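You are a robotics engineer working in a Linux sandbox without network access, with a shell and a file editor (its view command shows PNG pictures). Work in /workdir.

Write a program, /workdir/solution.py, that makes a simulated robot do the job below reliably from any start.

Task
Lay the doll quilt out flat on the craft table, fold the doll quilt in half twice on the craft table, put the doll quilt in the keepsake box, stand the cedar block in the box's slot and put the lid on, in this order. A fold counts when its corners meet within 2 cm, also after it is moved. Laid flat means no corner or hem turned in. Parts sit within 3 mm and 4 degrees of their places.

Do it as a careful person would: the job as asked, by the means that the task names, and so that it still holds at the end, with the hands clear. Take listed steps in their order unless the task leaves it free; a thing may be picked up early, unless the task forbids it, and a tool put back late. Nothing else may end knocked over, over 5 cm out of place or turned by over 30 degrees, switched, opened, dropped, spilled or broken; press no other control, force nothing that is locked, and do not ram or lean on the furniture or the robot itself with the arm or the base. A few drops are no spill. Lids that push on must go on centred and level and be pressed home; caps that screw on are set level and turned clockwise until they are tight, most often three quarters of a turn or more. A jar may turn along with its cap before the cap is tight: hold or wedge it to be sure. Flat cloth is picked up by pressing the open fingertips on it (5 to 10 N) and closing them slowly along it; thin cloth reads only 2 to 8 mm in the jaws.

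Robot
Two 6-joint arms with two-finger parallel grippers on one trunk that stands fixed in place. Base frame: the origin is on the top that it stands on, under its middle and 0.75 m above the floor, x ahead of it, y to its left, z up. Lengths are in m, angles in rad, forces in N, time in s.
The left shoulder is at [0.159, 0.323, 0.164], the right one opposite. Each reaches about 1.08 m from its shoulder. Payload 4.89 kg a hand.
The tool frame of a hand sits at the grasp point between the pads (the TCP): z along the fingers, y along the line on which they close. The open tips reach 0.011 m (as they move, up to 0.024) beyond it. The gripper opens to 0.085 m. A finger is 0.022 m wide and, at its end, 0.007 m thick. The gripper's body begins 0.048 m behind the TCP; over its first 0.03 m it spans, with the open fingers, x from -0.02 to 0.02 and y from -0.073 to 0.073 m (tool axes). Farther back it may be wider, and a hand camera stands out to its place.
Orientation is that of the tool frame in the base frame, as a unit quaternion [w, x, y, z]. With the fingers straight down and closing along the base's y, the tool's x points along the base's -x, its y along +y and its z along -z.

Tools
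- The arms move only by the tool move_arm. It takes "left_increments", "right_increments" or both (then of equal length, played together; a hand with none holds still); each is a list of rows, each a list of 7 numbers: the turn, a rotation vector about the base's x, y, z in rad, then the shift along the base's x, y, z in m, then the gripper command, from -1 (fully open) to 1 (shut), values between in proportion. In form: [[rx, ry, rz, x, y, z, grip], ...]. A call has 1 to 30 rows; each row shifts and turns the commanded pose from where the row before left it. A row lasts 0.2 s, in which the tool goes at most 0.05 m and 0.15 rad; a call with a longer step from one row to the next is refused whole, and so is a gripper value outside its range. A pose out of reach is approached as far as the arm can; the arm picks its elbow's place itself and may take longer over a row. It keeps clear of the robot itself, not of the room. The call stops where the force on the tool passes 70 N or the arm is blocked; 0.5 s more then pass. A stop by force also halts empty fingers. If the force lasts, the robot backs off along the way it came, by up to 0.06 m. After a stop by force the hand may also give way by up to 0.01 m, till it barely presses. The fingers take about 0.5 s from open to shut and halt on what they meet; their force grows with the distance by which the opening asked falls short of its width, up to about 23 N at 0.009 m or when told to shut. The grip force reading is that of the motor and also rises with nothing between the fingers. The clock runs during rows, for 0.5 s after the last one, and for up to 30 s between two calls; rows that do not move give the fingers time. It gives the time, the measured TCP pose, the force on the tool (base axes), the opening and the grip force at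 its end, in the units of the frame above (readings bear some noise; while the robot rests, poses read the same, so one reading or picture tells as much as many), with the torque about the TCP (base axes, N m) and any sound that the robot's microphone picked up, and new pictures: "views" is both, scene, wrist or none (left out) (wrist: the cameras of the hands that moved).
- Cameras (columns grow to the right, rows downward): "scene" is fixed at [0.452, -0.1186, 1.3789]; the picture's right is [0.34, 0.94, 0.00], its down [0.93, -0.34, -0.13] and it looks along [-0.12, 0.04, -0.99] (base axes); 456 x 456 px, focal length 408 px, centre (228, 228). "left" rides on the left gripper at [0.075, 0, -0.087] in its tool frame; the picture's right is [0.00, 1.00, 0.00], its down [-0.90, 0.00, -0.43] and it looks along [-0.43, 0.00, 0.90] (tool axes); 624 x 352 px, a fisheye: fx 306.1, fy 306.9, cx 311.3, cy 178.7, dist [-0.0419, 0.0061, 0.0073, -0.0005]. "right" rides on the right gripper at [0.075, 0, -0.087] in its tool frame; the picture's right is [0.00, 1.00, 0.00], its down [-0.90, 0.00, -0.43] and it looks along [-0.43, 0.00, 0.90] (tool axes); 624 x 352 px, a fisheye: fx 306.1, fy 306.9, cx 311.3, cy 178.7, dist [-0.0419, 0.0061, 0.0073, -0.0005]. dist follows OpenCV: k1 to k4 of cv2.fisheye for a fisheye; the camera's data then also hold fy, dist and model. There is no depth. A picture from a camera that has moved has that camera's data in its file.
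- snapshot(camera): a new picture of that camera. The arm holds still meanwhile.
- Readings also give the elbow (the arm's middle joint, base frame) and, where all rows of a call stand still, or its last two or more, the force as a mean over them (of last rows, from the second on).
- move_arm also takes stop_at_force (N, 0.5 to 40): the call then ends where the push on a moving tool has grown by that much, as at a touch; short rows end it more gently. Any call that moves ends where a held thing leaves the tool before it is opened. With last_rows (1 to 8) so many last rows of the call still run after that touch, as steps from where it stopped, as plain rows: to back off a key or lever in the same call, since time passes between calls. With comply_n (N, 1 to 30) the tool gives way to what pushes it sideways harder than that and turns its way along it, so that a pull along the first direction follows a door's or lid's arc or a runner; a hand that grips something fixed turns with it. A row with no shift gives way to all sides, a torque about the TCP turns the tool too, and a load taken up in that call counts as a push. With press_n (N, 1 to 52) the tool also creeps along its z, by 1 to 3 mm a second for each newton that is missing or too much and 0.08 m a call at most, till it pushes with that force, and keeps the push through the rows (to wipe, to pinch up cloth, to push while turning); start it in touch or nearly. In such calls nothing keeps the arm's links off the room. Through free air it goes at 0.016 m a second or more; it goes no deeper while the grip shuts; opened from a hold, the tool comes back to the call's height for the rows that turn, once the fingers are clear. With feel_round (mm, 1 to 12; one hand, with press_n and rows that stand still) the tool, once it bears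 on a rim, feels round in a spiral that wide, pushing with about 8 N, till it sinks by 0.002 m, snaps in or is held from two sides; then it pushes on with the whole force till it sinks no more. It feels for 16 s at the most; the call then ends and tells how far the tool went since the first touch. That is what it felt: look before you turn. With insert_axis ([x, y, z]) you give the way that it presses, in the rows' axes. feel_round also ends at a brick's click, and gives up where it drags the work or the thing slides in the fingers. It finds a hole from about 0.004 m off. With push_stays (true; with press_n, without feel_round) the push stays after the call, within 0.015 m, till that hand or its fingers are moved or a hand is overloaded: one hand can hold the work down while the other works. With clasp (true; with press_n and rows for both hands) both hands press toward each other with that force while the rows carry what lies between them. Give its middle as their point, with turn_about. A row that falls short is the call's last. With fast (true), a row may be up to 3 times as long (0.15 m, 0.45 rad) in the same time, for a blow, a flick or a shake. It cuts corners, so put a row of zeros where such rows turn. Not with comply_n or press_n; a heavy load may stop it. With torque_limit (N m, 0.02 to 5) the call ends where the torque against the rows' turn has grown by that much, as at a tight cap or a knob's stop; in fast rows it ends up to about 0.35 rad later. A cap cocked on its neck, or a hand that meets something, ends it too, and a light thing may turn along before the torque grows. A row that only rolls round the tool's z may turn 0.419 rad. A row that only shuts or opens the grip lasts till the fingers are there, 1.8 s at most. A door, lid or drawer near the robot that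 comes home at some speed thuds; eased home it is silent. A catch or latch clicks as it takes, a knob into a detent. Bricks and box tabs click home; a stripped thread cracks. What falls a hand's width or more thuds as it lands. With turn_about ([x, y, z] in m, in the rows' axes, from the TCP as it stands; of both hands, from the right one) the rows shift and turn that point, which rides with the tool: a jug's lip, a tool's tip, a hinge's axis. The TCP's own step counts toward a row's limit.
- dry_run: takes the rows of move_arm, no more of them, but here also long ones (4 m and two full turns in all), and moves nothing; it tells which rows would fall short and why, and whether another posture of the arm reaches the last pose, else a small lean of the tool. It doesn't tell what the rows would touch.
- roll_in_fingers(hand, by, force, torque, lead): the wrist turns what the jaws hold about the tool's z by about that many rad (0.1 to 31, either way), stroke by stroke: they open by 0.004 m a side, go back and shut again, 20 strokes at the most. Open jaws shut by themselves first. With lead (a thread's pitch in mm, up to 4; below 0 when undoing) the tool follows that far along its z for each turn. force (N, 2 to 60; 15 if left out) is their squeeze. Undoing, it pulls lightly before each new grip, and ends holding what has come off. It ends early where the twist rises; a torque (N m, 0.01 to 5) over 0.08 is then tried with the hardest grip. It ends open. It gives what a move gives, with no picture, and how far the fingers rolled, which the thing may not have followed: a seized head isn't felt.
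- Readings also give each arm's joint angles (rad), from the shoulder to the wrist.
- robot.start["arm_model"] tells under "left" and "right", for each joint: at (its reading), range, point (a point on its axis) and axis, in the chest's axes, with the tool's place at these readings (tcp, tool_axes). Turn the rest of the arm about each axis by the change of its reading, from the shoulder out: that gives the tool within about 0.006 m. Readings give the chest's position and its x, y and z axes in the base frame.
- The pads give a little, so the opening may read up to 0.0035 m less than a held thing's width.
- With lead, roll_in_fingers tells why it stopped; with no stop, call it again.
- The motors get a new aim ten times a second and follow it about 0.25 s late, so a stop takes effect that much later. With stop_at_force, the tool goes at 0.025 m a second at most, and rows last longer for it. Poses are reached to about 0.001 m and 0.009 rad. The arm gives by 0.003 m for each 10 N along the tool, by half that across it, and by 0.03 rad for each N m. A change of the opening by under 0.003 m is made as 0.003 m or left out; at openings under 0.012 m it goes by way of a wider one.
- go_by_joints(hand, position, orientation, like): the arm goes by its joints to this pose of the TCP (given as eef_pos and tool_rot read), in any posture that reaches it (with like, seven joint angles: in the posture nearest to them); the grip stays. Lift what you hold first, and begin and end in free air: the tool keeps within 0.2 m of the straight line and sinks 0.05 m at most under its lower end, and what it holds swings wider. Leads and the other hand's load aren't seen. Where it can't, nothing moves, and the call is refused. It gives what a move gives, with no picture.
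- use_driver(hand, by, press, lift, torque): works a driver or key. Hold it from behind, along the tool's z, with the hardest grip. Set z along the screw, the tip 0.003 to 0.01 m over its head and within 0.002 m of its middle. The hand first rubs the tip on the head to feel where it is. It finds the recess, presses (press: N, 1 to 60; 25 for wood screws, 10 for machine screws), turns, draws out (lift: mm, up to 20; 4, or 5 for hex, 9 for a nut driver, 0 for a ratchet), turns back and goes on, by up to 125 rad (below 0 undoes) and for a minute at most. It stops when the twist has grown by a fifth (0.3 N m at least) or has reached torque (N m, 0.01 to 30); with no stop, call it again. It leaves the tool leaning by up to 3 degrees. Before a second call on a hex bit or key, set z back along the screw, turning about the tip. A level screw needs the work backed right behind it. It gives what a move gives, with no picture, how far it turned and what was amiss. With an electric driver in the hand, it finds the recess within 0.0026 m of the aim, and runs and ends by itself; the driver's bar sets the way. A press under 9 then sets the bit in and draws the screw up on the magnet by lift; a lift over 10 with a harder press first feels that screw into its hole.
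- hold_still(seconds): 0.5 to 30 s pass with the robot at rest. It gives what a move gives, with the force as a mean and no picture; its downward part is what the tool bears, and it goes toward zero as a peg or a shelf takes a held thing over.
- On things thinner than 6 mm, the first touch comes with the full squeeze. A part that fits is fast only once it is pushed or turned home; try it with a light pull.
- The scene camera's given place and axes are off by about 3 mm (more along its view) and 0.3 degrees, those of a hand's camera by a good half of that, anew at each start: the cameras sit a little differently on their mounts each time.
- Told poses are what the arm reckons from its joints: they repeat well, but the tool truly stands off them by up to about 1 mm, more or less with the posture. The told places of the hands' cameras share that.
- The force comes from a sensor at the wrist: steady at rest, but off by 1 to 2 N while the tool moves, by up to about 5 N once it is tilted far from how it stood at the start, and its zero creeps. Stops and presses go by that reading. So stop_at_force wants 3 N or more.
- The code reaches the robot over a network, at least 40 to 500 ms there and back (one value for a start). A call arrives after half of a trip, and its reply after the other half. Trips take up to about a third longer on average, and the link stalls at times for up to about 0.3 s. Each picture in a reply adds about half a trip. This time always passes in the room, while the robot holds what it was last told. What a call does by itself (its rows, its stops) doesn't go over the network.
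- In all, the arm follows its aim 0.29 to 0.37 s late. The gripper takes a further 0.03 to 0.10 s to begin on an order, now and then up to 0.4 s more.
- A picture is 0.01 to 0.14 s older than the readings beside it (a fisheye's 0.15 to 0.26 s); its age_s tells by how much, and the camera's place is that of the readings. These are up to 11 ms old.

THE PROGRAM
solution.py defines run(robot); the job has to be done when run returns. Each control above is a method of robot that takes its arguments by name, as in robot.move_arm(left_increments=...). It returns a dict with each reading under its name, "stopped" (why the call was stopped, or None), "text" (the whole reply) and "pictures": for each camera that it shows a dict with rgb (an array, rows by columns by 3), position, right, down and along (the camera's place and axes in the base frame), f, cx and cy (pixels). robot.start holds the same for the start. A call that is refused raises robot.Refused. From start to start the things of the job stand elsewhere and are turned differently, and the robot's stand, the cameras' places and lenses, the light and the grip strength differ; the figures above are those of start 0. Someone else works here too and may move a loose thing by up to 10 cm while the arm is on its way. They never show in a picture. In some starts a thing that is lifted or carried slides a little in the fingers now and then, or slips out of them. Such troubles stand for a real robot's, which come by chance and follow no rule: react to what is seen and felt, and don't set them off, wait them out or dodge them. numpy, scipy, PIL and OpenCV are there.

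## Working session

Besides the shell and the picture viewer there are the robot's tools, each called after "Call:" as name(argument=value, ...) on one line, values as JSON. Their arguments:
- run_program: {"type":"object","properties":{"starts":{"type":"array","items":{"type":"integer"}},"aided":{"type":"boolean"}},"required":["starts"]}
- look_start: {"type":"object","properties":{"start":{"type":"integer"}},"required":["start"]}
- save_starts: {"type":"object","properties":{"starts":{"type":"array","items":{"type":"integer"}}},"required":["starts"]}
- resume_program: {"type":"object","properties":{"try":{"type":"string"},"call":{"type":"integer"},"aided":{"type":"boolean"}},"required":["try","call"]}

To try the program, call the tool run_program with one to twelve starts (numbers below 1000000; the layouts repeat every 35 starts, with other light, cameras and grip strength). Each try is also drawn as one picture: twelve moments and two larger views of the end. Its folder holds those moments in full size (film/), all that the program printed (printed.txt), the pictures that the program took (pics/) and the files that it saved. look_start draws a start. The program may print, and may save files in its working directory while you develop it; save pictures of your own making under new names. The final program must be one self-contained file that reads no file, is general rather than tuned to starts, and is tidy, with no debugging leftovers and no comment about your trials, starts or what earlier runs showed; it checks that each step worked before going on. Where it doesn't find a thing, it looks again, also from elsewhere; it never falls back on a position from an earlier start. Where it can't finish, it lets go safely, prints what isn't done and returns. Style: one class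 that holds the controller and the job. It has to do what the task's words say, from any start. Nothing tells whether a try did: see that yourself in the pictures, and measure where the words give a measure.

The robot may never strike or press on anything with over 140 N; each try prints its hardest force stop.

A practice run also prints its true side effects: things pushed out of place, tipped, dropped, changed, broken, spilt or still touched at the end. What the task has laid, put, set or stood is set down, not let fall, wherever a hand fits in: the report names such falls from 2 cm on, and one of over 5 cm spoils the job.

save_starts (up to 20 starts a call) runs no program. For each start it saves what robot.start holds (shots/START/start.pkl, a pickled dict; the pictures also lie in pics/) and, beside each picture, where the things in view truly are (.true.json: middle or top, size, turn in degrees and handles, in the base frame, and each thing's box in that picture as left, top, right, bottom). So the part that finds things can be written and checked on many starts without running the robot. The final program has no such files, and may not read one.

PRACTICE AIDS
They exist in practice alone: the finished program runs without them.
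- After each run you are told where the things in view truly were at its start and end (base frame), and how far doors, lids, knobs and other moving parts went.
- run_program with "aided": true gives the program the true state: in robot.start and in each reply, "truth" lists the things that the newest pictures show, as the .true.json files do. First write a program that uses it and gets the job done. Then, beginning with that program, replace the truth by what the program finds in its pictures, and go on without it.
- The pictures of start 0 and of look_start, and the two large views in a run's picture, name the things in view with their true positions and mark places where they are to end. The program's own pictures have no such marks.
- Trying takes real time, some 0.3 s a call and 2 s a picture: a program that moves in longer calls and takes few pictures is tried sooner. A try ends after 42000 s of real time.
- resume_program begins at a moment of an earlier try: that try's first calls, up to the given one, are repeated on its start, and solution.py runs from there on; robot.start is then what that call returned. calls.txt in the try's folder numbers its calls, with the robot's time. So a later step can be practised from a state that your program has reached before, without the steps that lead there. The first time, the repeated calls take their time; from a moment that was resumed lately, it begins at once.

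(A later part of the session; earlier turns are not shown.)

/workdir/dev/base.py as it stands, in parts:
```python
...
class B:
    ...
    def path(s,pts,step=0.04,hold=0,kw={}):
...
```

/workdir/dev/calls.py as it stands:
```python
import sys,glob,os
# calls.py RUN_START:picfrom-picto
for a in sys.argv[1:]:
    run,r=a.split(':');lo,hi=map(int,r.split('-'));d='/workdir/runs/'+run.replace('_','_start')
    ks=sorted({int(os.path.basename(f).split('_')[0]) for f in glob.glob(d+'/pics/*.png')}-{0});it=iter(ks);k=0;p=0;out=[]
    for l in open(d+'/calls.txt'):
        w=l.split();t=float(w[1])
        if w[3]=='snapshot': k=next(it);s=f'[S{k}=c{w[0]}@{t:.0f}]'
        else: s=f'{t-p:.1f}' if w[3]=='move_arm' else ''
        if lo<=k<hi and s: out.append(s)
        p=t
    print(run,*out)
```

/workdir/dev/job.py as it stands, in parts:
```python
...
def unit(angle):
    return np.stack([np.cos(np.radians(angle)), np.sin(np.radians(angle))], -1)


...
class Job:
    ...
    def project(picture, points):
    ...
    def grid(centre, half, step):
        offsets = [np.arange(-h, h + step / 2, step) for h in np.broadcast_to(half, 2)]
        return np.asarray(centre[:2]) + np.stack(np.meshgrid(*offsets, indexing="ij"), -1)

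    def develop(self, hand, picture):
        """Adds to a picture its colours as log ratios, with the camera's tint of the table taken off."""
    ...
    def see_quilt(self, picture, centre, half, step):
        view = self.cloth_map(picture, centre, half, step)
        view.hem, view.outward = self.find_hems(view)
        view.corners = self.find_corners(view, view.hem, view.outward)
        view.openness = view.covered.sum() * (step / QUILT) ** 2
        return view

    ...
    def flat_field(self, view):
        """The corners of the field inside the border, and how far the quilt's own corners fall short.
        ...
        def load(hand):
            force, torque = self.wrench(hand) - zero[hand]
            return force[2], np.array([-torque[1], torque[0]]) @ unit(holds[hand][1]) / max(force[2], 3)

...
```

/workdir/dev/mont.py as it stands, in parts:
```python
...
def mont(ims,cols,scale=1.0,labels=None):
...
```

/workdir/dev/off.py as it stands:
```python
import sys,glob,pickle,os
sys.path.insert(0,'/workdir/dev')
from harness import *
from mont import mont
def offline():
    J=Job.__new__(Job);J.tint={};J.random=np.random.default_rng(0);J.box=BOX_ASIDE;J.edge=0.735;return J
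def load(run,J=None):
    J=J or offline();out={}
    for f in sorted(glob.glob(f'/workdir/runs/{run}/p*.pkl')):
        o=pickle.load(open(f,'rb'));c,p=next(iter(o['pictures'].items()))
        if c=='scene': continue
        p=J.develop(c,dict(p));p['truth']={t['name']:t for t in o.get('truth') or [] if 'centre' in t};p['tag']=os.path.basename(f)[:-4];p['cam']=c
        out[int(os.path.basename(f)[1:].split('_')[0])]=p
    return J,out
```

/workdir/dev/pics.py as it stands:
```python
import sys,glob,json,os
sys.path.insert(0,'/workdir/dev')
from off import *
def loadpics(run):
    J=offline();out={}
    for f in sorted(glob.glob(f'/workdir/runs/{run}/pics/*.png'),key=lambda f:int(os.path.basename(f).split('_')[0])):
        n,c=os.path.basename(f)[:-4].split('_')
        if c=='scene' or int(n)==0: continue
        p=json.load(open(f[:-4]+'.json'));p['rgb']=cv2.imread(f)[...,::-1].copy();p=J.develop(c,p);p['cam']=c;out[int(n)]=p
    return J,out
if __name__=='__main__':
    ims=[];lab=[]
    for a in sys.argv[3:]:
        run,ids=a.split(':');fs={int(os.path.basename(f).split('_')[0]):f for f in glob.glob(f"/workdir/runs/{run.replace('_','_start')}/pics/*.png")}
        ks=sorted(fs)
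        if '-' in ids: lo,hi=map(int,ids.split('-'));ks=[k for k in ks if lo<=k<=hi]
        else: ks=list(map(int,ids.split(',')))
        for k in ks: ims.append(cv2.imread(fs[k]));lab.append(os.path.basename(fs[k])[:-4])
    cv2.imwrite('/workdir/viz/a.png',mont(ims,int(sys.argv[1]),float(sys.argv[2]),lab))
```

View /workdir/viz/a.png

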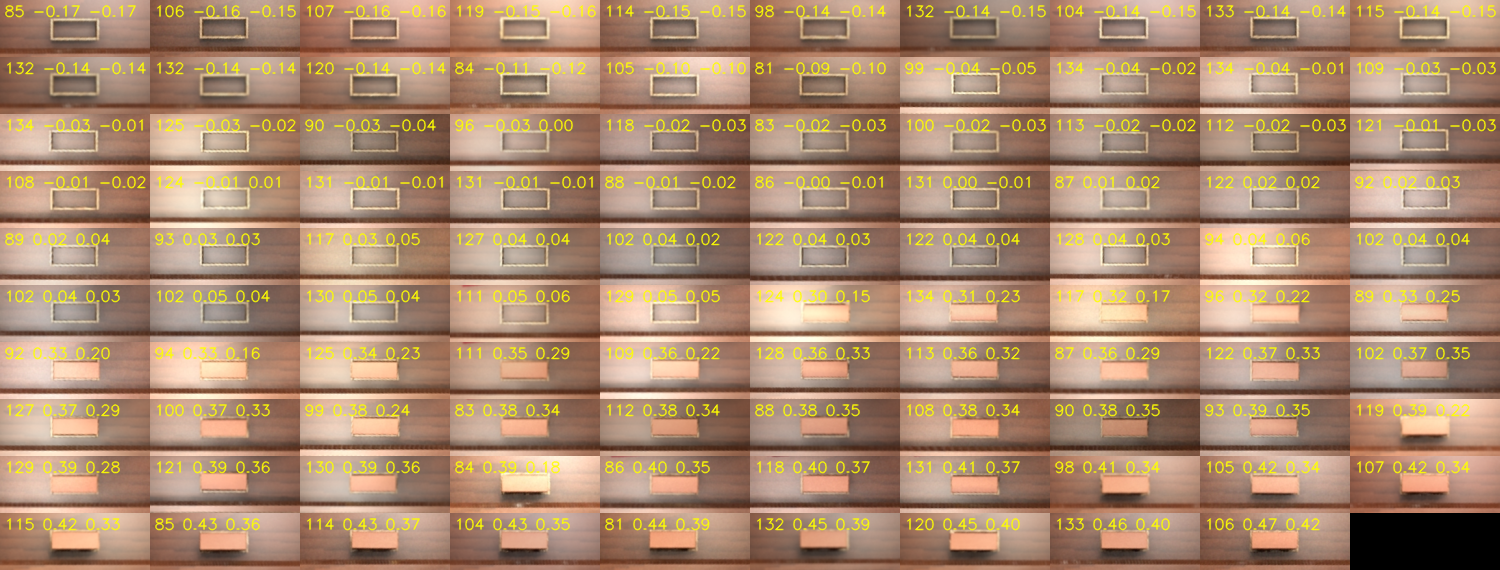

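```bash
cd /workdir && cp solution.py solution_v5.py && diff solution_v4.py solution_v5.py
```

```text
443c443
<         """Whether a light face of the block's size hides the slot, which is dark when empty."""
---
>         """Whether a face that is lighter and yellower than the box's floor hides the slot."""
447,448c447,448
<             (x, SLOT_OFFSET), (0.018, 0.004), 0.002)), FLOOR_Z + BLOCK[2]) @ [1, 0, 1]) for x in (0, -0.055, 0.055))
<         return top > np.mean(beside) + 0.13
---
>             (x, SLOT_OFFSET), (0.018, 0.004), 0.002)), FLOOR_Z + BLOCK[2]) @ [0, -2, 1]) for x in (0, -0.055, 0.055))
>         return top > np.mean(beside) + 0.17
```

Call:
run_program(starts=[161,162,163,164,165,166,167,168,169,170,172,173])

```text
start 161: the program ran to its end; ended at 7933 s after 2913 calls; force stops 10, the hardest at 87 N; side effects: none; picture: runs/134_start161/film.png
truly, at the start (base frame, m): doll quilt middle [0.422, 0.058, 0.022], its own corners [[0.437, 0.019, 0.001], [0.509, 0.132, 0.001], [0.433, 0.197, 0.014], [0.334, -0.059, 0.002]], 27% lying open; craft table top [0.34, 0.05, 0.0], turned 90.0 degrees; keepsake box top [0.476, -0.249, 0.006], turned -84.0 degrees; keepsake box middle [0.495, -0.247, 0.032], turned -84.0 degrees; cedar block middle [0.697, 0.37, 0.03], turned 172.0 degrees; keepsake box lid middle [0.471, 0.289, 0.022], turned 6.0 degrees; cedar block board middle [0.669, 0.372, 0.004], turned 93.0 degrees
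truly, at the end (base frame, m): doll quilt middle [0.459, 0.054, 0.001], its own corners [[0.27, 0.243, 0.001], [0.272, -0.129, 0.001], [0.641, -0.098, 0.017], [0.647, 0.235, 0.001]], 99% lying open; craft table top [0.34, 0.05, 0.0], turned 90.0 degrees; keepsake box top [0.52, -0.338, 0.006], turned -1.0 degrees; keepsake box middle [0.52, -0.319, 0.032], turned -1.0 degrees; cedar block middle [0.697, 0.37, 0.03], turned 172.0 degrees; keepsake box lid middle [0.33, 0.55, 0.022], turned 0.0 degrees; cedar block board middle [0.669, 0.372, 0.004], turned 93.0 degrees
Failed: the quilt's corners do not meet
Failed: the quilt could not be laid flat
Failed: the quilt could not be laid flat
Failed: the quilt could not be laid flat
Failed: the quilt could not be laid flat
Failed: the quilt could not be laid flat
Not done: laying the quilt flat, folding it twice and putting it in the box; standing the cedar block in the slot; putting the lid on

start 162: the program ran to its end; ended at 854 s after 321 calls; force stops 0; side effects: none; picture: runs/134_start162/film.png
truly, at the start (base frame, m): doll quilt middle [0.388, 0.017, 0.022], its own corners [[0.415, -0.006, 0.001], [0.481, 0.121, 0.014], [0.345, 0.116, 0.001], [0.326, -0.106, 0.001]], 28% lying open; craft table top [0.34, 0.05, 0.0], turned 90.0 degrees; keepsake box top [0.524, -0.206, 0.006], turned 81.0 degrees; keepsake box middle [0.505, -0.203, 0.032], turned 81.0 degrees; cedar block middle [0.699, 0.339, 0.03], turned -77.0 degrees; keepsake box lid middle [0.436, 0.449, 0.022], turned 91.0 degrees
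truly, at the end (base frame, m): craft table top [0.34, 0.05, 0.0], turned 90.0 degrees; keepsake box middle [0.508, -0.198, 0.032], turned 79.0 degrees; keepsake box lid middle [0.507, -0.199, 0.079], turned 79.0 degrees; cedar block board middle [0.665, 0.369, 0.004], turned 97.0 degrees
Done.

start 163: the program ran to its end; ended at 1103 s after 447 calls; force stops 0; side effects: none; picture: runs/134_start163/film.png
truly, at the start (base frame, m): doll quilt middle [0.428, 0.017, 0.021], its own corners [[0.452, -0.014, 0.001], [0.538, 0.069, 0.002], [0.425, 0.085, 0.001], [0.358, -0.1, 0.002]], 30% lying open; craft table top [0.34, 0.05, 0.0], turned 90.0 degrees; keepsake box top [0.532, -0.269, 0.006], turned -18.0 degrees; keepsake box middle [0.538, -0.251, 0.032], turned -18.0 degrees; cedar block middle [0.7, 0.442, 0.009], turned 175.0 degrees; keepsake box lid middle [0.433, 0.442, 0.022], turned -168.0 degrees; cedar block board middle [0.65, 0.364, 0.004], turned 79.0 degrees
truly, at the end (base frame, m): craft table top [0.34, 0.05, 0.0], turned 90.0 degrees; keepsake box middle [0.535, -0.256, 0.032], turned -16.0 degrees; keepsake box lid middle [0.535, -0.256, 0.079], turned 164.0 degrees; cedar block board middle [0.65, 0.364, 0.004], turned 79.0 degrees
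Failed: the cedar block is not in the fingers
Done.

start 164: the program ran to its end; ended at 847 s after 322 calls; force stops 0; side effects: none; picture: runs/134_start164/film.png
truly, at the start (base frame, m): doll quilt middle [0.47, 0.09, 0.022], its own corners [[0.489, 0.061, 0.001], [0.555, 0.187, 0.012], [0.491, 0.204, 0.001], [0.387, 0.016, 0.003]], 25% lying open; craft table top [0.34, 0.05, 0.0], turned 90.0 degrees; keepsake box top [0.551, -0.253, 0.006], turned -12.0 degrees; keepsake box middle [0.555, -0.234, 0.032], turned -12.0 degrees; cedar block middle [0.686, 0.367, 0.03], turned 96.0 degrees; keepsake box lid middle [0.401, 0.431, 0.022], turned -117.0 degrees; cedar block board middle [0.654, 0.357, 0.004], turned 76.0 degrees
truly, at the end (base frame, m): craft table top [0.34, 0.05, 0.0], turned 90.0 degrees; keepsake box middle [0.554, -0.228, 0.032], turned -11.0 degrees; keepsake box lid middle [0.555, -0.229, 0.079], turned -11.0 degrees; cedar block board middle [0.654, 0.357, 0.004], turned 76.0 degrees
Done.

start 165: the program ran to its end; ended at 8035 s after 3340 calls; force stops 4, the hardest at 91 N; side effects: none; picture: runs/134_start165/film.png
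truly, at the start (base frame, m): doll quilt middle [0.417, 0.044, 0.02], its own corners [[0.438, 0.013, 0.001], [0.511, 0.098, 0.007], [0.396, 0.168, 0.001], [0.307, -0.068, 0.002]], 28% lying open; craft table top [0.34, 0.05, 0.0], turned 90.0 degrees; keepsake box top [0.467, -0.24, 0.006], turned -86.0 degrees; keepsake box middle [0.486, -0.239, 0.032], turned -86.0 degrees; cedar block middle [0.605, 0.406, 0.009], turned 96.0 degrees; keepsake box lid middle [0.407, 0.426, 0.022], turned -162.0 degrees
truly, at the end (base frame, m): doll quilt middle [0.404, 0.011, 0.004], its own corners [[0.587, 0.189, 0.01], [0.24, 0.185, 0.001], [0.235, -0.069, 0.002], [0.548, -0.152, 0.001]], 83% lying open; craft table top [0.34, 0.05, 0.0], turned 90.0 degrees; keepsake box top [0.519, -0.333, 0.006], turned -1.0 degrees; keepsake box middle [0.519, -0.314, 0.032], turned -1.0 degrees; cedar block middle [0.605, 0.406, 0.009], turned 96.0 degrees; keepsake box lid middle [0.332, 0.55, 0.022], turned 180.0 degrees; cedar block board middle [0.679, 0.352, 0.004], turned 98.0 degrees
Failed: the quilt could not be laid flat
Failed: the quilt could not be laid flat
Failed: the quilt could not be laid flat
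Failed: the quilt could not be laid flat
Failed: the quilt could not be laid flat
Failed: the quilt could not be laid flat
Not done: laying the quilt flat, folding it twice and putting it in the box; standing the cedar block in the slot; putting the lid on

start 166: the program ran to its end; ended at 1410 s after 584 calls; force stops 1, the hardest at 70 N; side effects: none; picture: runs/134_start166/film.png
truly, at the start (base frame, m): doll quilt middle [0.477, 0.092, 0.02], its own corners [[0.492, 0.047, 0.001], [0.572, 0.165, 0.016], [0.513, 0.234, 0.001], [0.388, 0.005, 0.005]], 31% lying open; craft table top [0.29, 0.1, 0.0], turned 90.0 degrees; keepsake box top [0.486, -0.168, 0.006], turned -16.0 degrees; keepsake box middle [0.491, -0.15, 0.032], turned -16.0 degrees; cedar block middle [0.681, 0.454, 0.009], turned -63.0 degrees; keepsake box lid middle [0.38, 0.483, 0.022], turned 99.0 degrees; cedar block board middle [0.612, 0.438, 0.004], turned 96.0 degrees
truly, at the end (base frame, m): craft table top [0.29, 0.1, 0.0], turned 90.0 degrees; keepsake box middle [0.487, -0.147, 0.032], turned -14.0 degrees; keepsake box lid middle [0.486, -0.146, 0.079], turned 166.0 degrees; cedar block board middle [0.612, 0.438, 0.004], turned 96.0 degrees
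Failed: the quilt's corners do not meet
Done.

start 167: the program ran to its end; ended at 968 s after 398 calls; force stops 0; side effects: none; picture: runs/134_start167/film.png
truly, at the start (base frame, m): doll quilt middle [0.377, 0.151, 0.026], its own corners [[0.394, 0.124, 0.001], [0.467, 0.248, 0.014], [0.379, 0.25, 0.001], [0.316, 0.055, 0.003]], 22% lying open; craft table top [0.29, 0.1, 0.0], turned 90.0 degrees; keepsake box top [0.474, -0.304, 0.006], turned 93.0 degrees; keepsake box middle [0.455, -0.305, 0.032], turned 93.0 degrees; cedar block middle [0.594, 0.458, 0.03], turned -154.0 degrees; keepsake box lid middle [0.371, 0.471, 0.022], turned 167.0 degrees; cedar block board middle [0.597, 0.452, 0.004], turned 69.0 degrees
truly, at the end (base frame, m): doll quilt middle [0.479, -0.297, 0.01], its own corners [[0.569, -0.208, 0.008], [0.569, -0.212, 0.007], [0.564, -0.205, 0.019], [0.559, -0.202, 0.007]], 26% lying open; craft table top [0.29, 0.1, 0.0], turned 90.0 degrees; keepsake box middle [0.456, -0.298, 0.032], turned 94.0 degrees; cedar block middle [0.334, -0.307, 0.028], turned 94.0 degrees; keepsake box lid middle [0.455, -0.298, 0.079], turned 94.0 degrees; cedar block board middle [0.597, 0.452, 0.004], turned 69.0 degrees
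Spreading the quilt again: the hem is not where it was seen
Done.

start 168: the program ran to its end; ended at 1068 s after 433 calls; force stops 0; side effects: none; picture: runs/134_start168/film.png
truly, at the start (base frame, m): doll quilt middle [0.355, 0.069, 0.024], its own corners [[0.38, 0.041, 0.001], [0.452, 0.135, 0.012], [0.328, 0.18, 0.001], [0.336, -0.036, 0.002]], 21% lying open; craft table top [0.29, 0.1, 0.0], turned 90.0 degrees; keepsake box top [0.483, -0.188, 0.006], turned 92.0 degrees; keepsake box middle [0.464, -0.189, 0.032], turned 92.0 degrees; cedar block middle [0.547, 0.337, 0.009], turned -62.0 degrees; keepsake box lid middle [0.352, 0.474, 0.022], turned 102.0 degrees
truly, at the end (base frame, m): craft table top [0.29, 0.1, 0.0], turned 90.0 degrees; keepsake box middle [0.469, -0.186, 0.032], turned 94.0 degrees; keepsake box lid middle [0.469, -0.186, 0.079], turned 94.0 degrees; cedar block board middle [0.614, 0.392, 0.004], turned 84.0 degrees
Failed: stopped in row 12 (left hand): the held thing left the tool; the commanded pose is now the measured one
Done.

start 169: the program ran to its end; ended at 1434 s after 645 calls; force stops 0; side effects: none; picture: runs/134_start169/film.png
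truly, at the start (base frame, m): doll quilt middle [0.446, 0.144, 0.023], its own corners [[0.459, 0.111, 0.001], [0.554, 0.213, 0.015], [0.463, 0.222, 0.001], [0.365, 0.061, 0.004]], 26% lying open; craft table top [0.29, 0.1, 0.0], turned 90.0 degrees; keepsake box top [0.432, -0.247, 0.006], turned 1.0 degrees; keepsake box middle [0.432, -0.228, 0.032], turned 1.0 degrees; cedar block middle [0.652, 0.371, 0.03], turned 115.0 degrees; keepsake box lid middle [0.367, 0.468, 0.022], turned 35.0 degrees; cedar block board middle [0.628, 0.415, 0.004], turned 86.0 degrees
truly, at the end (base frame, m): doll quilt middle [0.493, -0.214, 0.009], its own corners [[0.378, -0.158, 0.009], [0.386, -0.157, 0.007], [0.38, -0.155, 0.013], [0.378, -0.162, 0.011]], 27% lying open; craft table top [0.29, 0.1, 0.0], turned 90.0 degrees; keepsake box top [0.489, -0.212, 0.006], turned 20.0 degrees; keepsake box middle [0.483, -0.194, 0.032], turned 20.0 degrees; cedar block middle [0.428, -0.018, 0.009], turned 110.0 degrees; keepsake box lid middle [0.328, 0.55, 0.022], turned 1.0 degrees; cedar block board middle [0.628, 0.415, 0.004], turned 86.0 degrees
Failed: stopped in row 5 (left hand): the held thing left the tool; the commanded pose is now the measured one
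Failed: a hand did not reach its pose
Failed: stopped in row 14 (right hand): the held thing left the tool; the commanded pose is now the measured one
Failed: stopped in row 10 (right hand): the held thing left the tool; the commanded pose is now the measured one
Failed: a hand did not reach its pose
Failed: a hand did not reach its pose
Failed: the fingers met something over the block
Failed: the fingers met something over the block
Failed: the cedar block is not in the fingers
Failed: the cedar block is not in the fingers
Failed: the cedar block is not in the fingers
Not done: standing the cedar block in the slot; putting the lid on

start 170: the program ran to its end; ended at 872 s after 365 calls; force stops 0; side effects: none; picture: runs/134_start170/film.png
truly, at the start (base frame, m): doll quilt middle [0.475, 0.082, 0.021], its own corners [[0.492, 0.044, 0.001], [0.586, 0.103, 0.002], [0.505, 0.143, 0.001], [0.376, 0.038, 0.001]], 28% lying open; craft table top [0.29, 0.1, 0.0], turned 90.0 degrees; keepsake box top [0.45, -0.246, 0.006], turned -71.0 degrees; keepsake box middle [0.468, -0.24, 0.032], turned -71.0 degrees; cedar block middle [0.628, 0.393, 0.03], turned -36.0 degrees; keepsake box lid middle [0.355, 0.468, 0.022], turned -142.0 degrees; cedar block board middle [0.627, 0.438, 0.004], turned 83.0 degrees
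truly, at the end (base frame, m): craft table top [0.29, 0.1, 0.0], turned 90.0 degrees; keepsake box middle [0.466, -0.238, 0.032], turned -70.0 degrees; keepsake box lid middle [0.466, -0.238, 0.079], turned 110.0 degrees; cedar block board middle [0.627, 0.438, 0.004], turned 83.0 degrees
Done.

start 172: the program ran to its end; ended at 852 s after 342 calls; force stops 0; side effects: none; picture: runs/134_start172/film.png
truly, at the start (base frame, m): doll quilt middle [0.498, 0.019, 0.021], its own corners [[0.518, -0.013, 0.001], [0.598, 0.064, 0.005], [0.521, 0.103, 0.001], [0.411, -0.092, 0.02]], 28% lying open; craft table top [0.34, 0.05, 0.0], turned 90.0 degrees; keepsake box top [0.5, -0.218, 0.006], turned -84.0 degrees; keepsake box middle [0.519, -0.216, 0.032], turned -84.0 degrees; cedar block middle [0.682, 0.364, 0.03], turned 45.0 degrees; keepsake box lid middle [0.405, 0.44, 0.022], turned 61.0 degrees; cedar block board middle [0.67, 0.335, 0.004], turned 86.0 degrees
truly, at the end (base frame, m): craft table top [0.34, 0.05, 0.0], turned 90.0 degrees; keepsake box middle [0.519, -0.211, 0.032], turned -84.0 degrees; keepsake box lid middle [0.518, -0.211, 0.079], turned 96.0 degrees; cedar block board middle [0.67, 0.335, 0.004], turned 86.0 degrees
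Done.

start 173: the program ran to its end; ended at 1229 s after 515 calls; force stops 1, the hardest at 70 N; side effects: none; picture: runs/134_start173/film.png
truly, at the start (base frame, m): doll quilt middle [0.399, 0.094, 0.021], its own corners [[0.416, 0.063, 0.001], [0.49, 0.187, 0.006], [0.415, 0.186, 0.018], [0.318, -0.018, 0.002]], 30% lying open; craft table top [0.34, 0.05, 0.0], turned 90.0 degrees; keepsake box top [0.569, -0.223, 0.006], turned 82.0 degrees; keepsake box middle [0.55, -0.22, 0.032], turned 82.0 degrees; cedar block middle [0.718, 0.287, 0.009], turned 26.0 degrees; keepsake box lid middle [0.41, 0.417, 0.022], turned -39.0 degrees
truly, at the end (base frame, m): craft table top [0.34, 0.05, 0.0], turned 90.0 degrees; keepsake box middle [0.546, -0.218, 0.032], turned 81.0 degrees; keepsake box lid middle [0.545, -0.219, 0.079], turned 81.0 degrees; cedar block board middle [0.676, 0.361, 0.004], turned 79.0 degrees
Failed: stopped in row 13 (right hand): the held thing left the tool; the commanded pose is now the measured one
Failed: stopped in row 16 (right hand): the held thing left the tool; the commanded pose is now the measured one
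Done.
```

```bash
cd /workdir/dev && cat > t_q.py <<'EOF'
from pics import *
from multiprocessing import Pool
import pickle
def one(a):
    run,cnt=a;J=offline();out=[]
    fs=sorted(glob.glob(f'/workdir/runs/134_start{run}/pics/*.png'),key=lambda f:int(os.path.basename(f).split('_')[0]))
    for f in fs:
        n,c=os.path.basename(f)[:-4].split('_')
        if c=='scene' or int(n)==0: continue
        p=json.load(open(f[:-4]+'.json'));sv=abs(p['position'][2]-0.63)<0.005
        if c in J.tint and not sv: continue
        p['rgb']=cv2.imread(f)[...,::-1].copy();p=J.develop(c,p)
        if sv and (not out or int(n)-out[-1][0]>8): out.append((int(n),p))
        if len(out)>=cnt: break
    return out
def see(a):
    run,n,p=a;J=offline();v=J.see_quilt(p,p['position'][:2],(0.33,0.25),0.002);f,b=J.flat_field(v)
    g=J.grid(p['position'][:2],0.24,0.002)
    im=cv2.remap(p['rgb'][...,::-1].copy(),J.project(p,np.insert(g,2,0.003,-1)).astype(np.float32),None,cv2.INTER_LINEAR)
    for h in v.hem+0.008*unit(v.outward): cv2.circle(im,tuple(int(x) for x in ((h-g[0,0])/0.002)[::-1]),0,(0,0,0),-1)
    return im[::-1,::-1].copy(),f"{n} {v.openness:.2f} {len(v.hem)} c{len(v.corners)} {b.max()*1000:.0f}"
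if __name__=='__main__':
    with Pool(4) as pool:
        R=pool.map(one,[(161,40),(165,24)]);A=[(161,*x) for x in R[0][16:]]+[(165,*x) for x in R[1]]
        pickle.dump(A,open('/tmp/A.pkl','wb'));S=pool.map(see,A)
    cv2.imwrite('/workdir/viz/b.png',mont([s[0] for s in S],8,1,[s[1] for s in S]))
EOF
timeout 100 python t_q.py; python pics.py 7 0.42 134_169:400-720; python calls.py 134_169:380-720
```

```text
134_169 [S381=c332@793] 4.2 [S384=c335@799] 6.3 [S387=c338@806] 7.0 2.2 1.9 3.5 1.6 2.2 1.0 1.1 1.6 1.6 3.8 4.3 [S402=c352@840] 2.7 [S405=c355@844] 3.7 4.2 [S409=c359@853] 4.4 4.2 [S414=c363@863] 3.1 [S417=c366@867] 3.8 [S420=c369@872] 3.9 [S423=c372@878] 3.8 [S426=c375@883] 7.5 2.0 [S430=c379@894] 4.5 [S433=c382@900] 6.3 [S437=c385@907] 7.1 1.8 2.2 1.7 2.5 1.6 1.8 0.9 1.2 1.6 1.6 3.4 4.3 [S452=c400@940] 2.6 [S455=c403@944] 3.7 4.2 [S459=c407@954] 4.3 4.5 [S464=c411@964] 3.4 [S467=c414@969] 3.8 [S470=c417@974] 3.7 [S473=c420@979] 3.7 [S476=c423@984] 5.7 1.5 2.7 1.0 1.6 1.6 1.5 3.4 4.0 [S487=c434@1008] 2.6 [S491=c437@1012] 3.6 4.2 [S495=c441@1022] 4.3 4.4 [S499=c445@1032] 3.4 [S502=c448@1037] 3.7 [S505=c451@1042] 3.8 [S508=c454@1047] 3.8 [S511=c457@1052] 5.6 1.5 2.7 0.9 1.6 1.6 1.6 3.4 4.0 [S523=c468@1076] 2.6 [S526=c471@1080] 3.7 4.2 [S530=c475@1090] 4.4 4.3 [S534=c479@1100] 3.4 [S537=c482@1104] 3.9 [S540=c485@1110] 3.8 [S543=c488@1115] 3.8 [S547=c491@1120] 6.0 1.1 2.2 1.8 0.9 1.6 1.5 1.6 3.4 4.0 [S559=c503@1145] 2.6 [S562=c506@1149] 3.5 4.1 [S566=c510@1158] 4.4 4.5 [S570=c514@1169] 3.2 [S573=c517@1173] 3.7 [S577=c520@1178] 3.7 [S580=c523@1183] 3.8 [S583=c526@1188] 6.7 2.0 1.6 1.8 1.0 1.5 1.6 1.6 3.3 3.8 [S595=c538@1215] 2.6 [S598=c541@1219] 3.5 4.1 [S602=c545@1228] 4.3 4.4 [S606=c549@1238] 3.1 [S610=c552@1242] 3.8 [S613=c555@1248] 3.7 [S616=c558@1253] 3.7 [S619=c561@1258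] 6.8 2.3 2.3 1.6 2.2 1.0 1.6 1.6 1.8 3.6 4.3 [S632=c574@1288] 2.7 [S635=c577@1292] 3.5 4.1 [S639=c581@1301] 4.4 4.4 [S644=c585@1311] 3.2 [S647=c588@1316] 3.9 [S650=c591@1321] 3.8 [S653=c594@1326] 3.7 [S656=c597@1331] 6.5 2.2 2.0 1.0 1.6 1.8 0.9 1.6 1.6 1.6 3.8 4.1 [S670=c611@1362] 2.6 [S673=c614@1365] 3.7 4.2 [S677=c618@1375] 4.4 4.3 [S682=c622@1385] 3.3 [S685=c625@1389] 3.8 [S688=c628@1394] 3.8 [S691=c631@1400] 3.8 [S694=c634@1405] 6.8 2.3 6.4 1.0 1.6 1.7 1.0 1.6 1.6 1.5 3.8
```

View /workdir/viz/b.png

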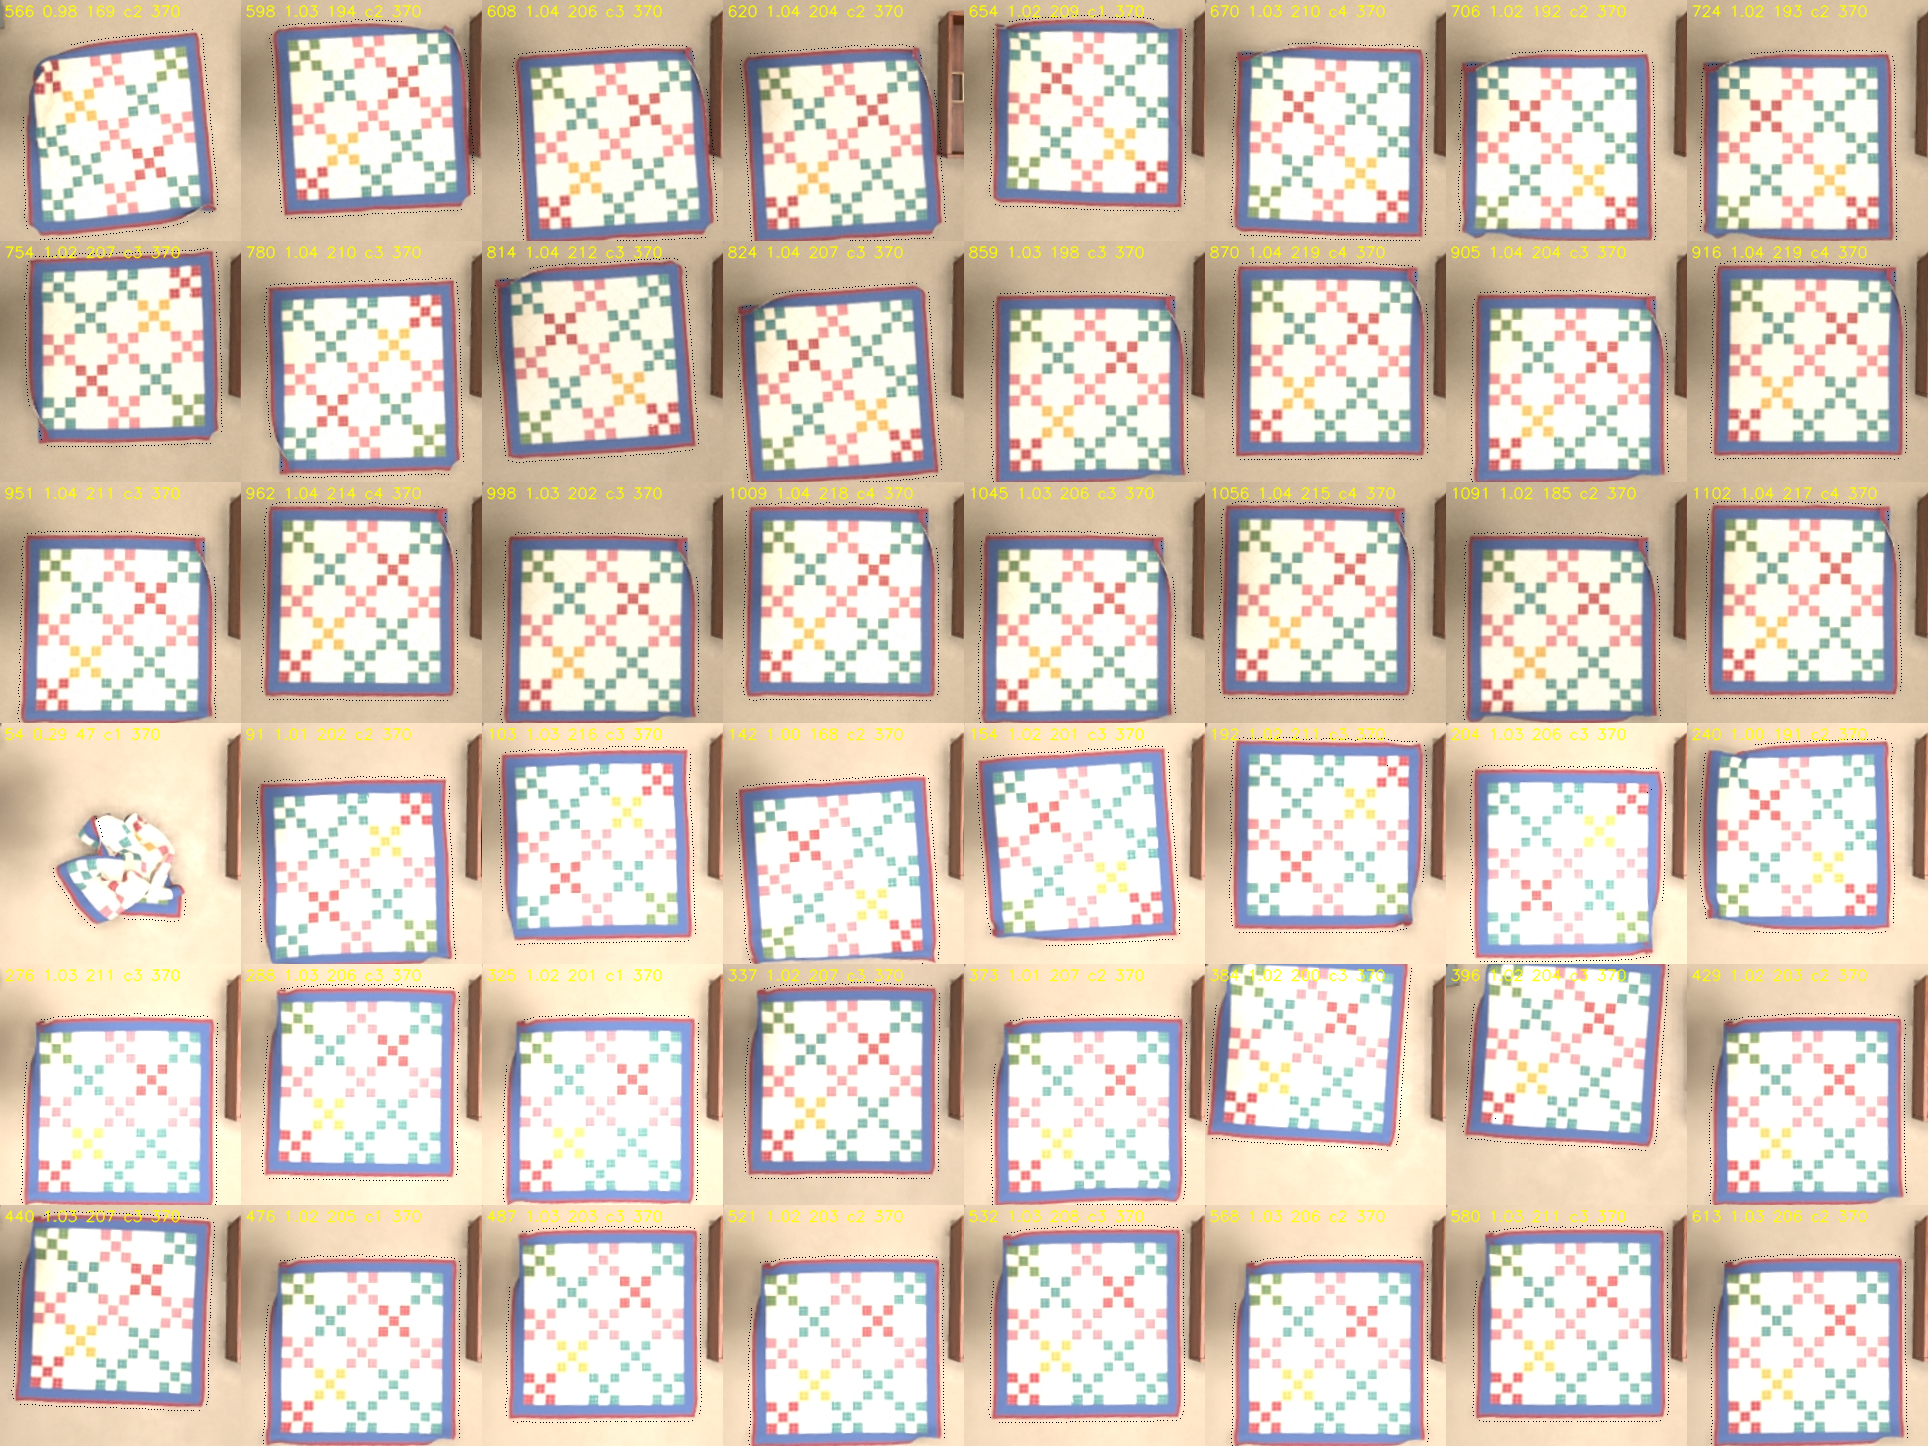

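View /workdir/viz/a.png

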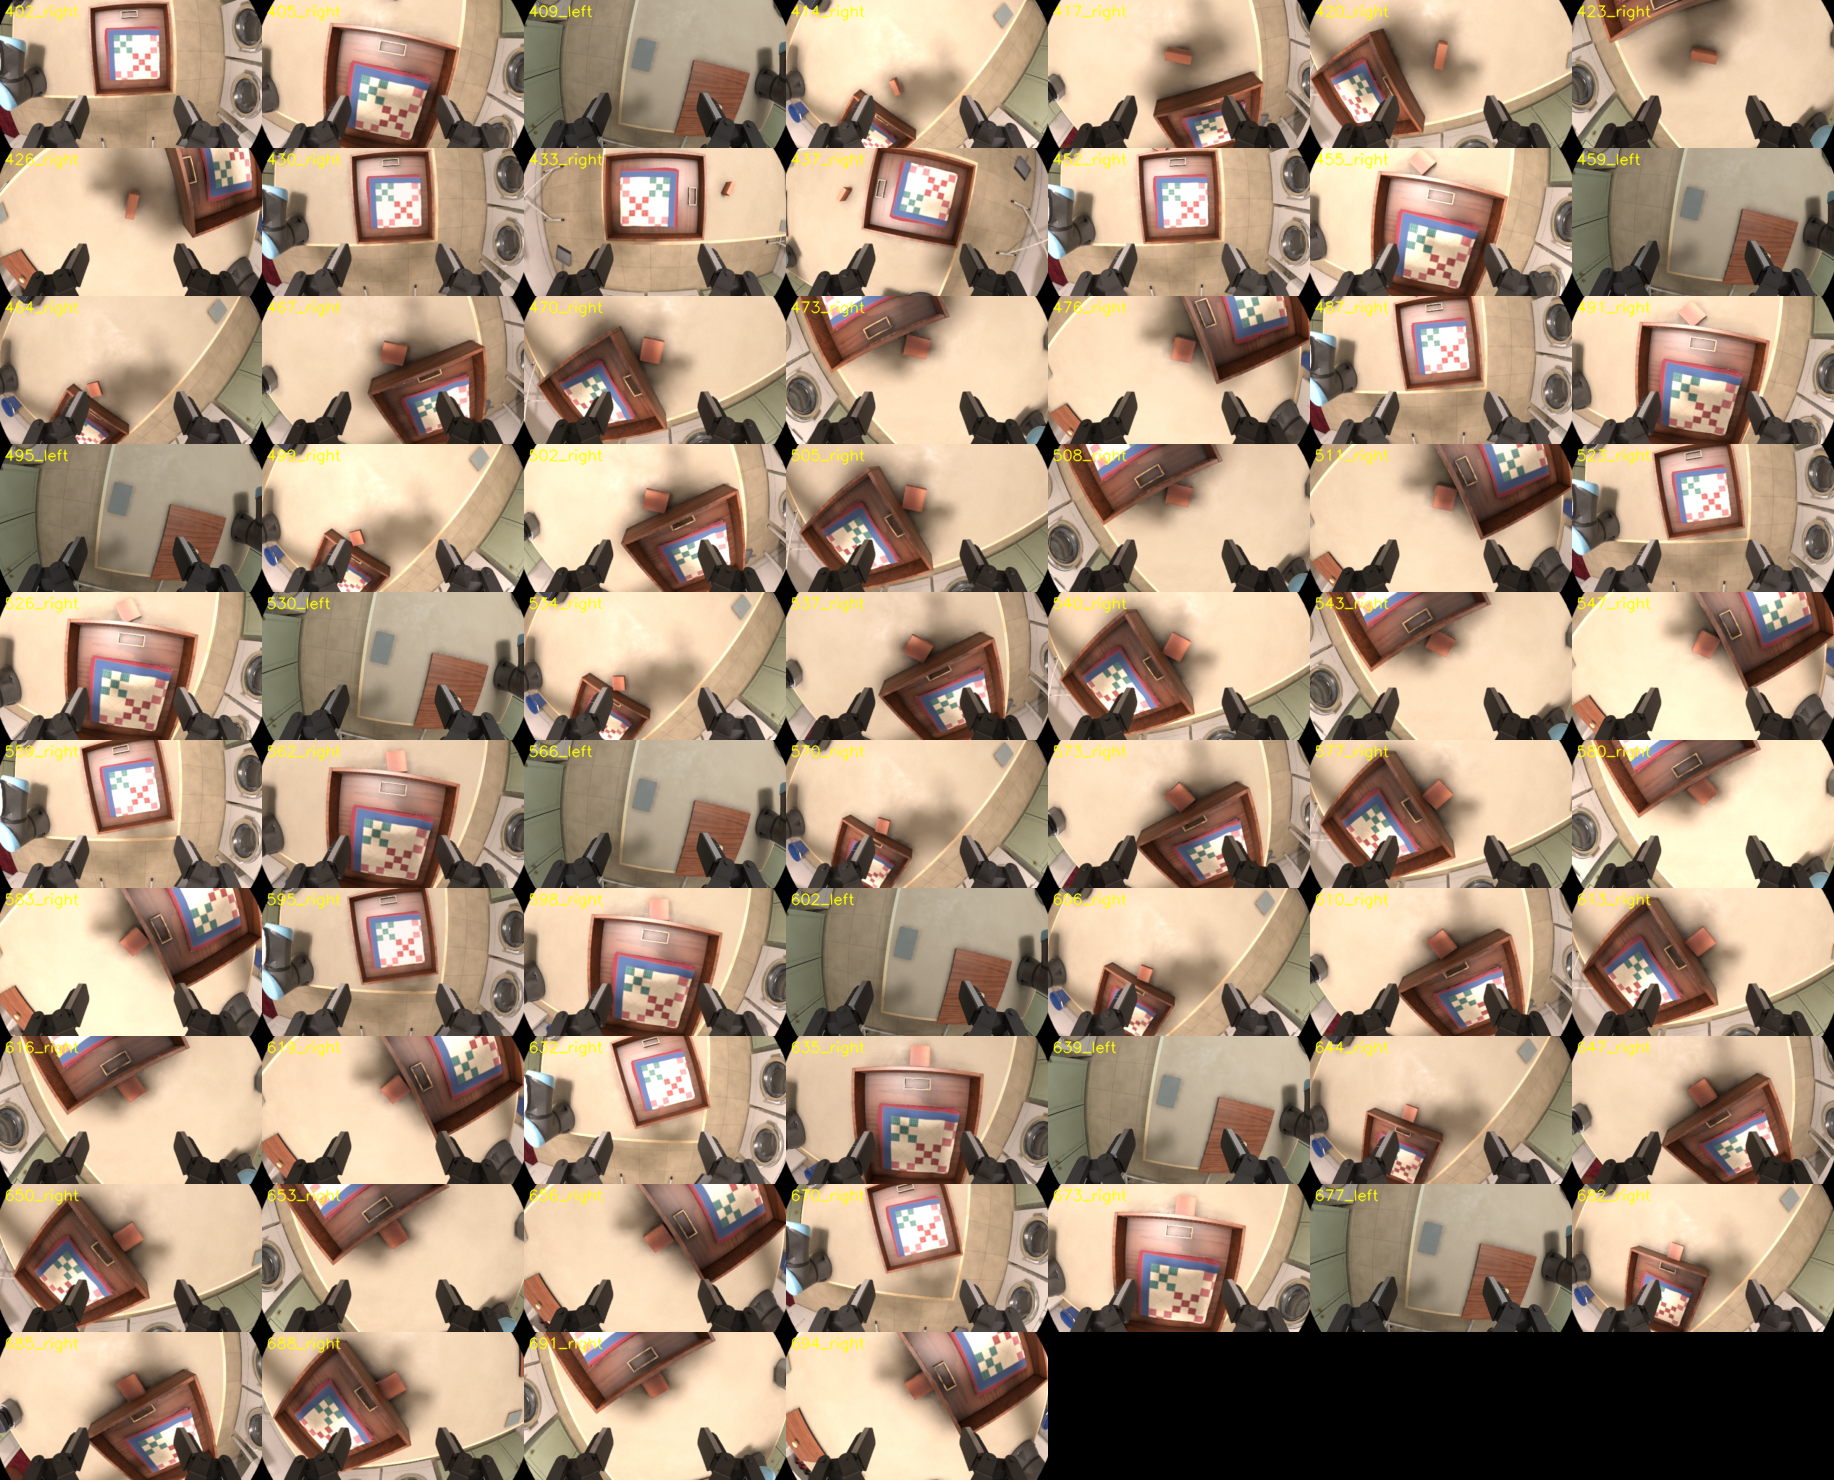

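```bash
cd /workdir/dev && cat > t_q2.py <<'EOF'
from pics import *
import pickle
ims=[];lab=[];J=offline()
for run,lo,hi,cam in ((161,860,1010,'right'),(165,60,345,None)):
    for f in sorted(glob.glob(f'/workdir/runs/134_start{run}/pics/*.png'),key=lambda f:int(os.path.basename(f).split('_')[0])):
        n,c=os.path.basename(f)[:-4].split('_')
        if not lo<int(n)<hi or (cam and c!=cam): continue
        p=json.load(open(f[:-4]+'.json'))
        if p['position'][2]>0.25: continue
        for k in ('position','right','down','along'): p[k]=np.array(p[k])
        x=-0.9*p['down']-0.43*p['along'];g=J.grid((p['position']-0.075*x)[:2],0.07,0.0005)
        ims.append(cv2.remap(cv2.imread(f),J.project(p,np.insert(g,2,0.005,-1)).astype(np.float32),None,cv2.INTER_CUBIC)[::-1,::-1].copy());lab.append(f'{run} {n} {c}')
for run,n,p in pickle.load(open('/tmp/A.pkl','rb')):
    c={(161,870):(0.64,-0.11),(161,670):(0.58,0.22),(165,103):(0.29,0.22),(165,288):(0.62,0.2),(165,204):(0.26,-0.1)}.get((run,n))
    if c: ims.append(cv2.remap(p['rgb'][...,::-1].copy(),J.project(p,np.insert(J.grid(c,0.07,0.0005),2,0.005,-1)).astype(np.float32),None,cv2.INTER_CUBIC)[::-1,::-1].copy());lab.append(f'{run} {n}')
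cv2.imwrite('/workdir/viz/a.png',mont(ims,6,1,lab))
EOF
timeout 60 python t_q2.py; python calls.py 134_165:50-110
```

```text
134_165 [S50=c37@92] 4.2 [S54=c40@97] 8.3 2.2 [S59=c44@109] [S61=c46@110] 2.0 2.4 2.4 1.6 1.4 1.4 1.4 7.2 7.0 1.2 1.2 4.0 5.6 6.8 5.2 1.4 1.3 1.8 1.4 4.0 6.4 [S91=c69@179] 8.5 1.8 1.9 1.2 2.0 1.2 4.6 6.6 [S103=c79@208] 2.2 [S107=c82@211] 2.6 5.8
```

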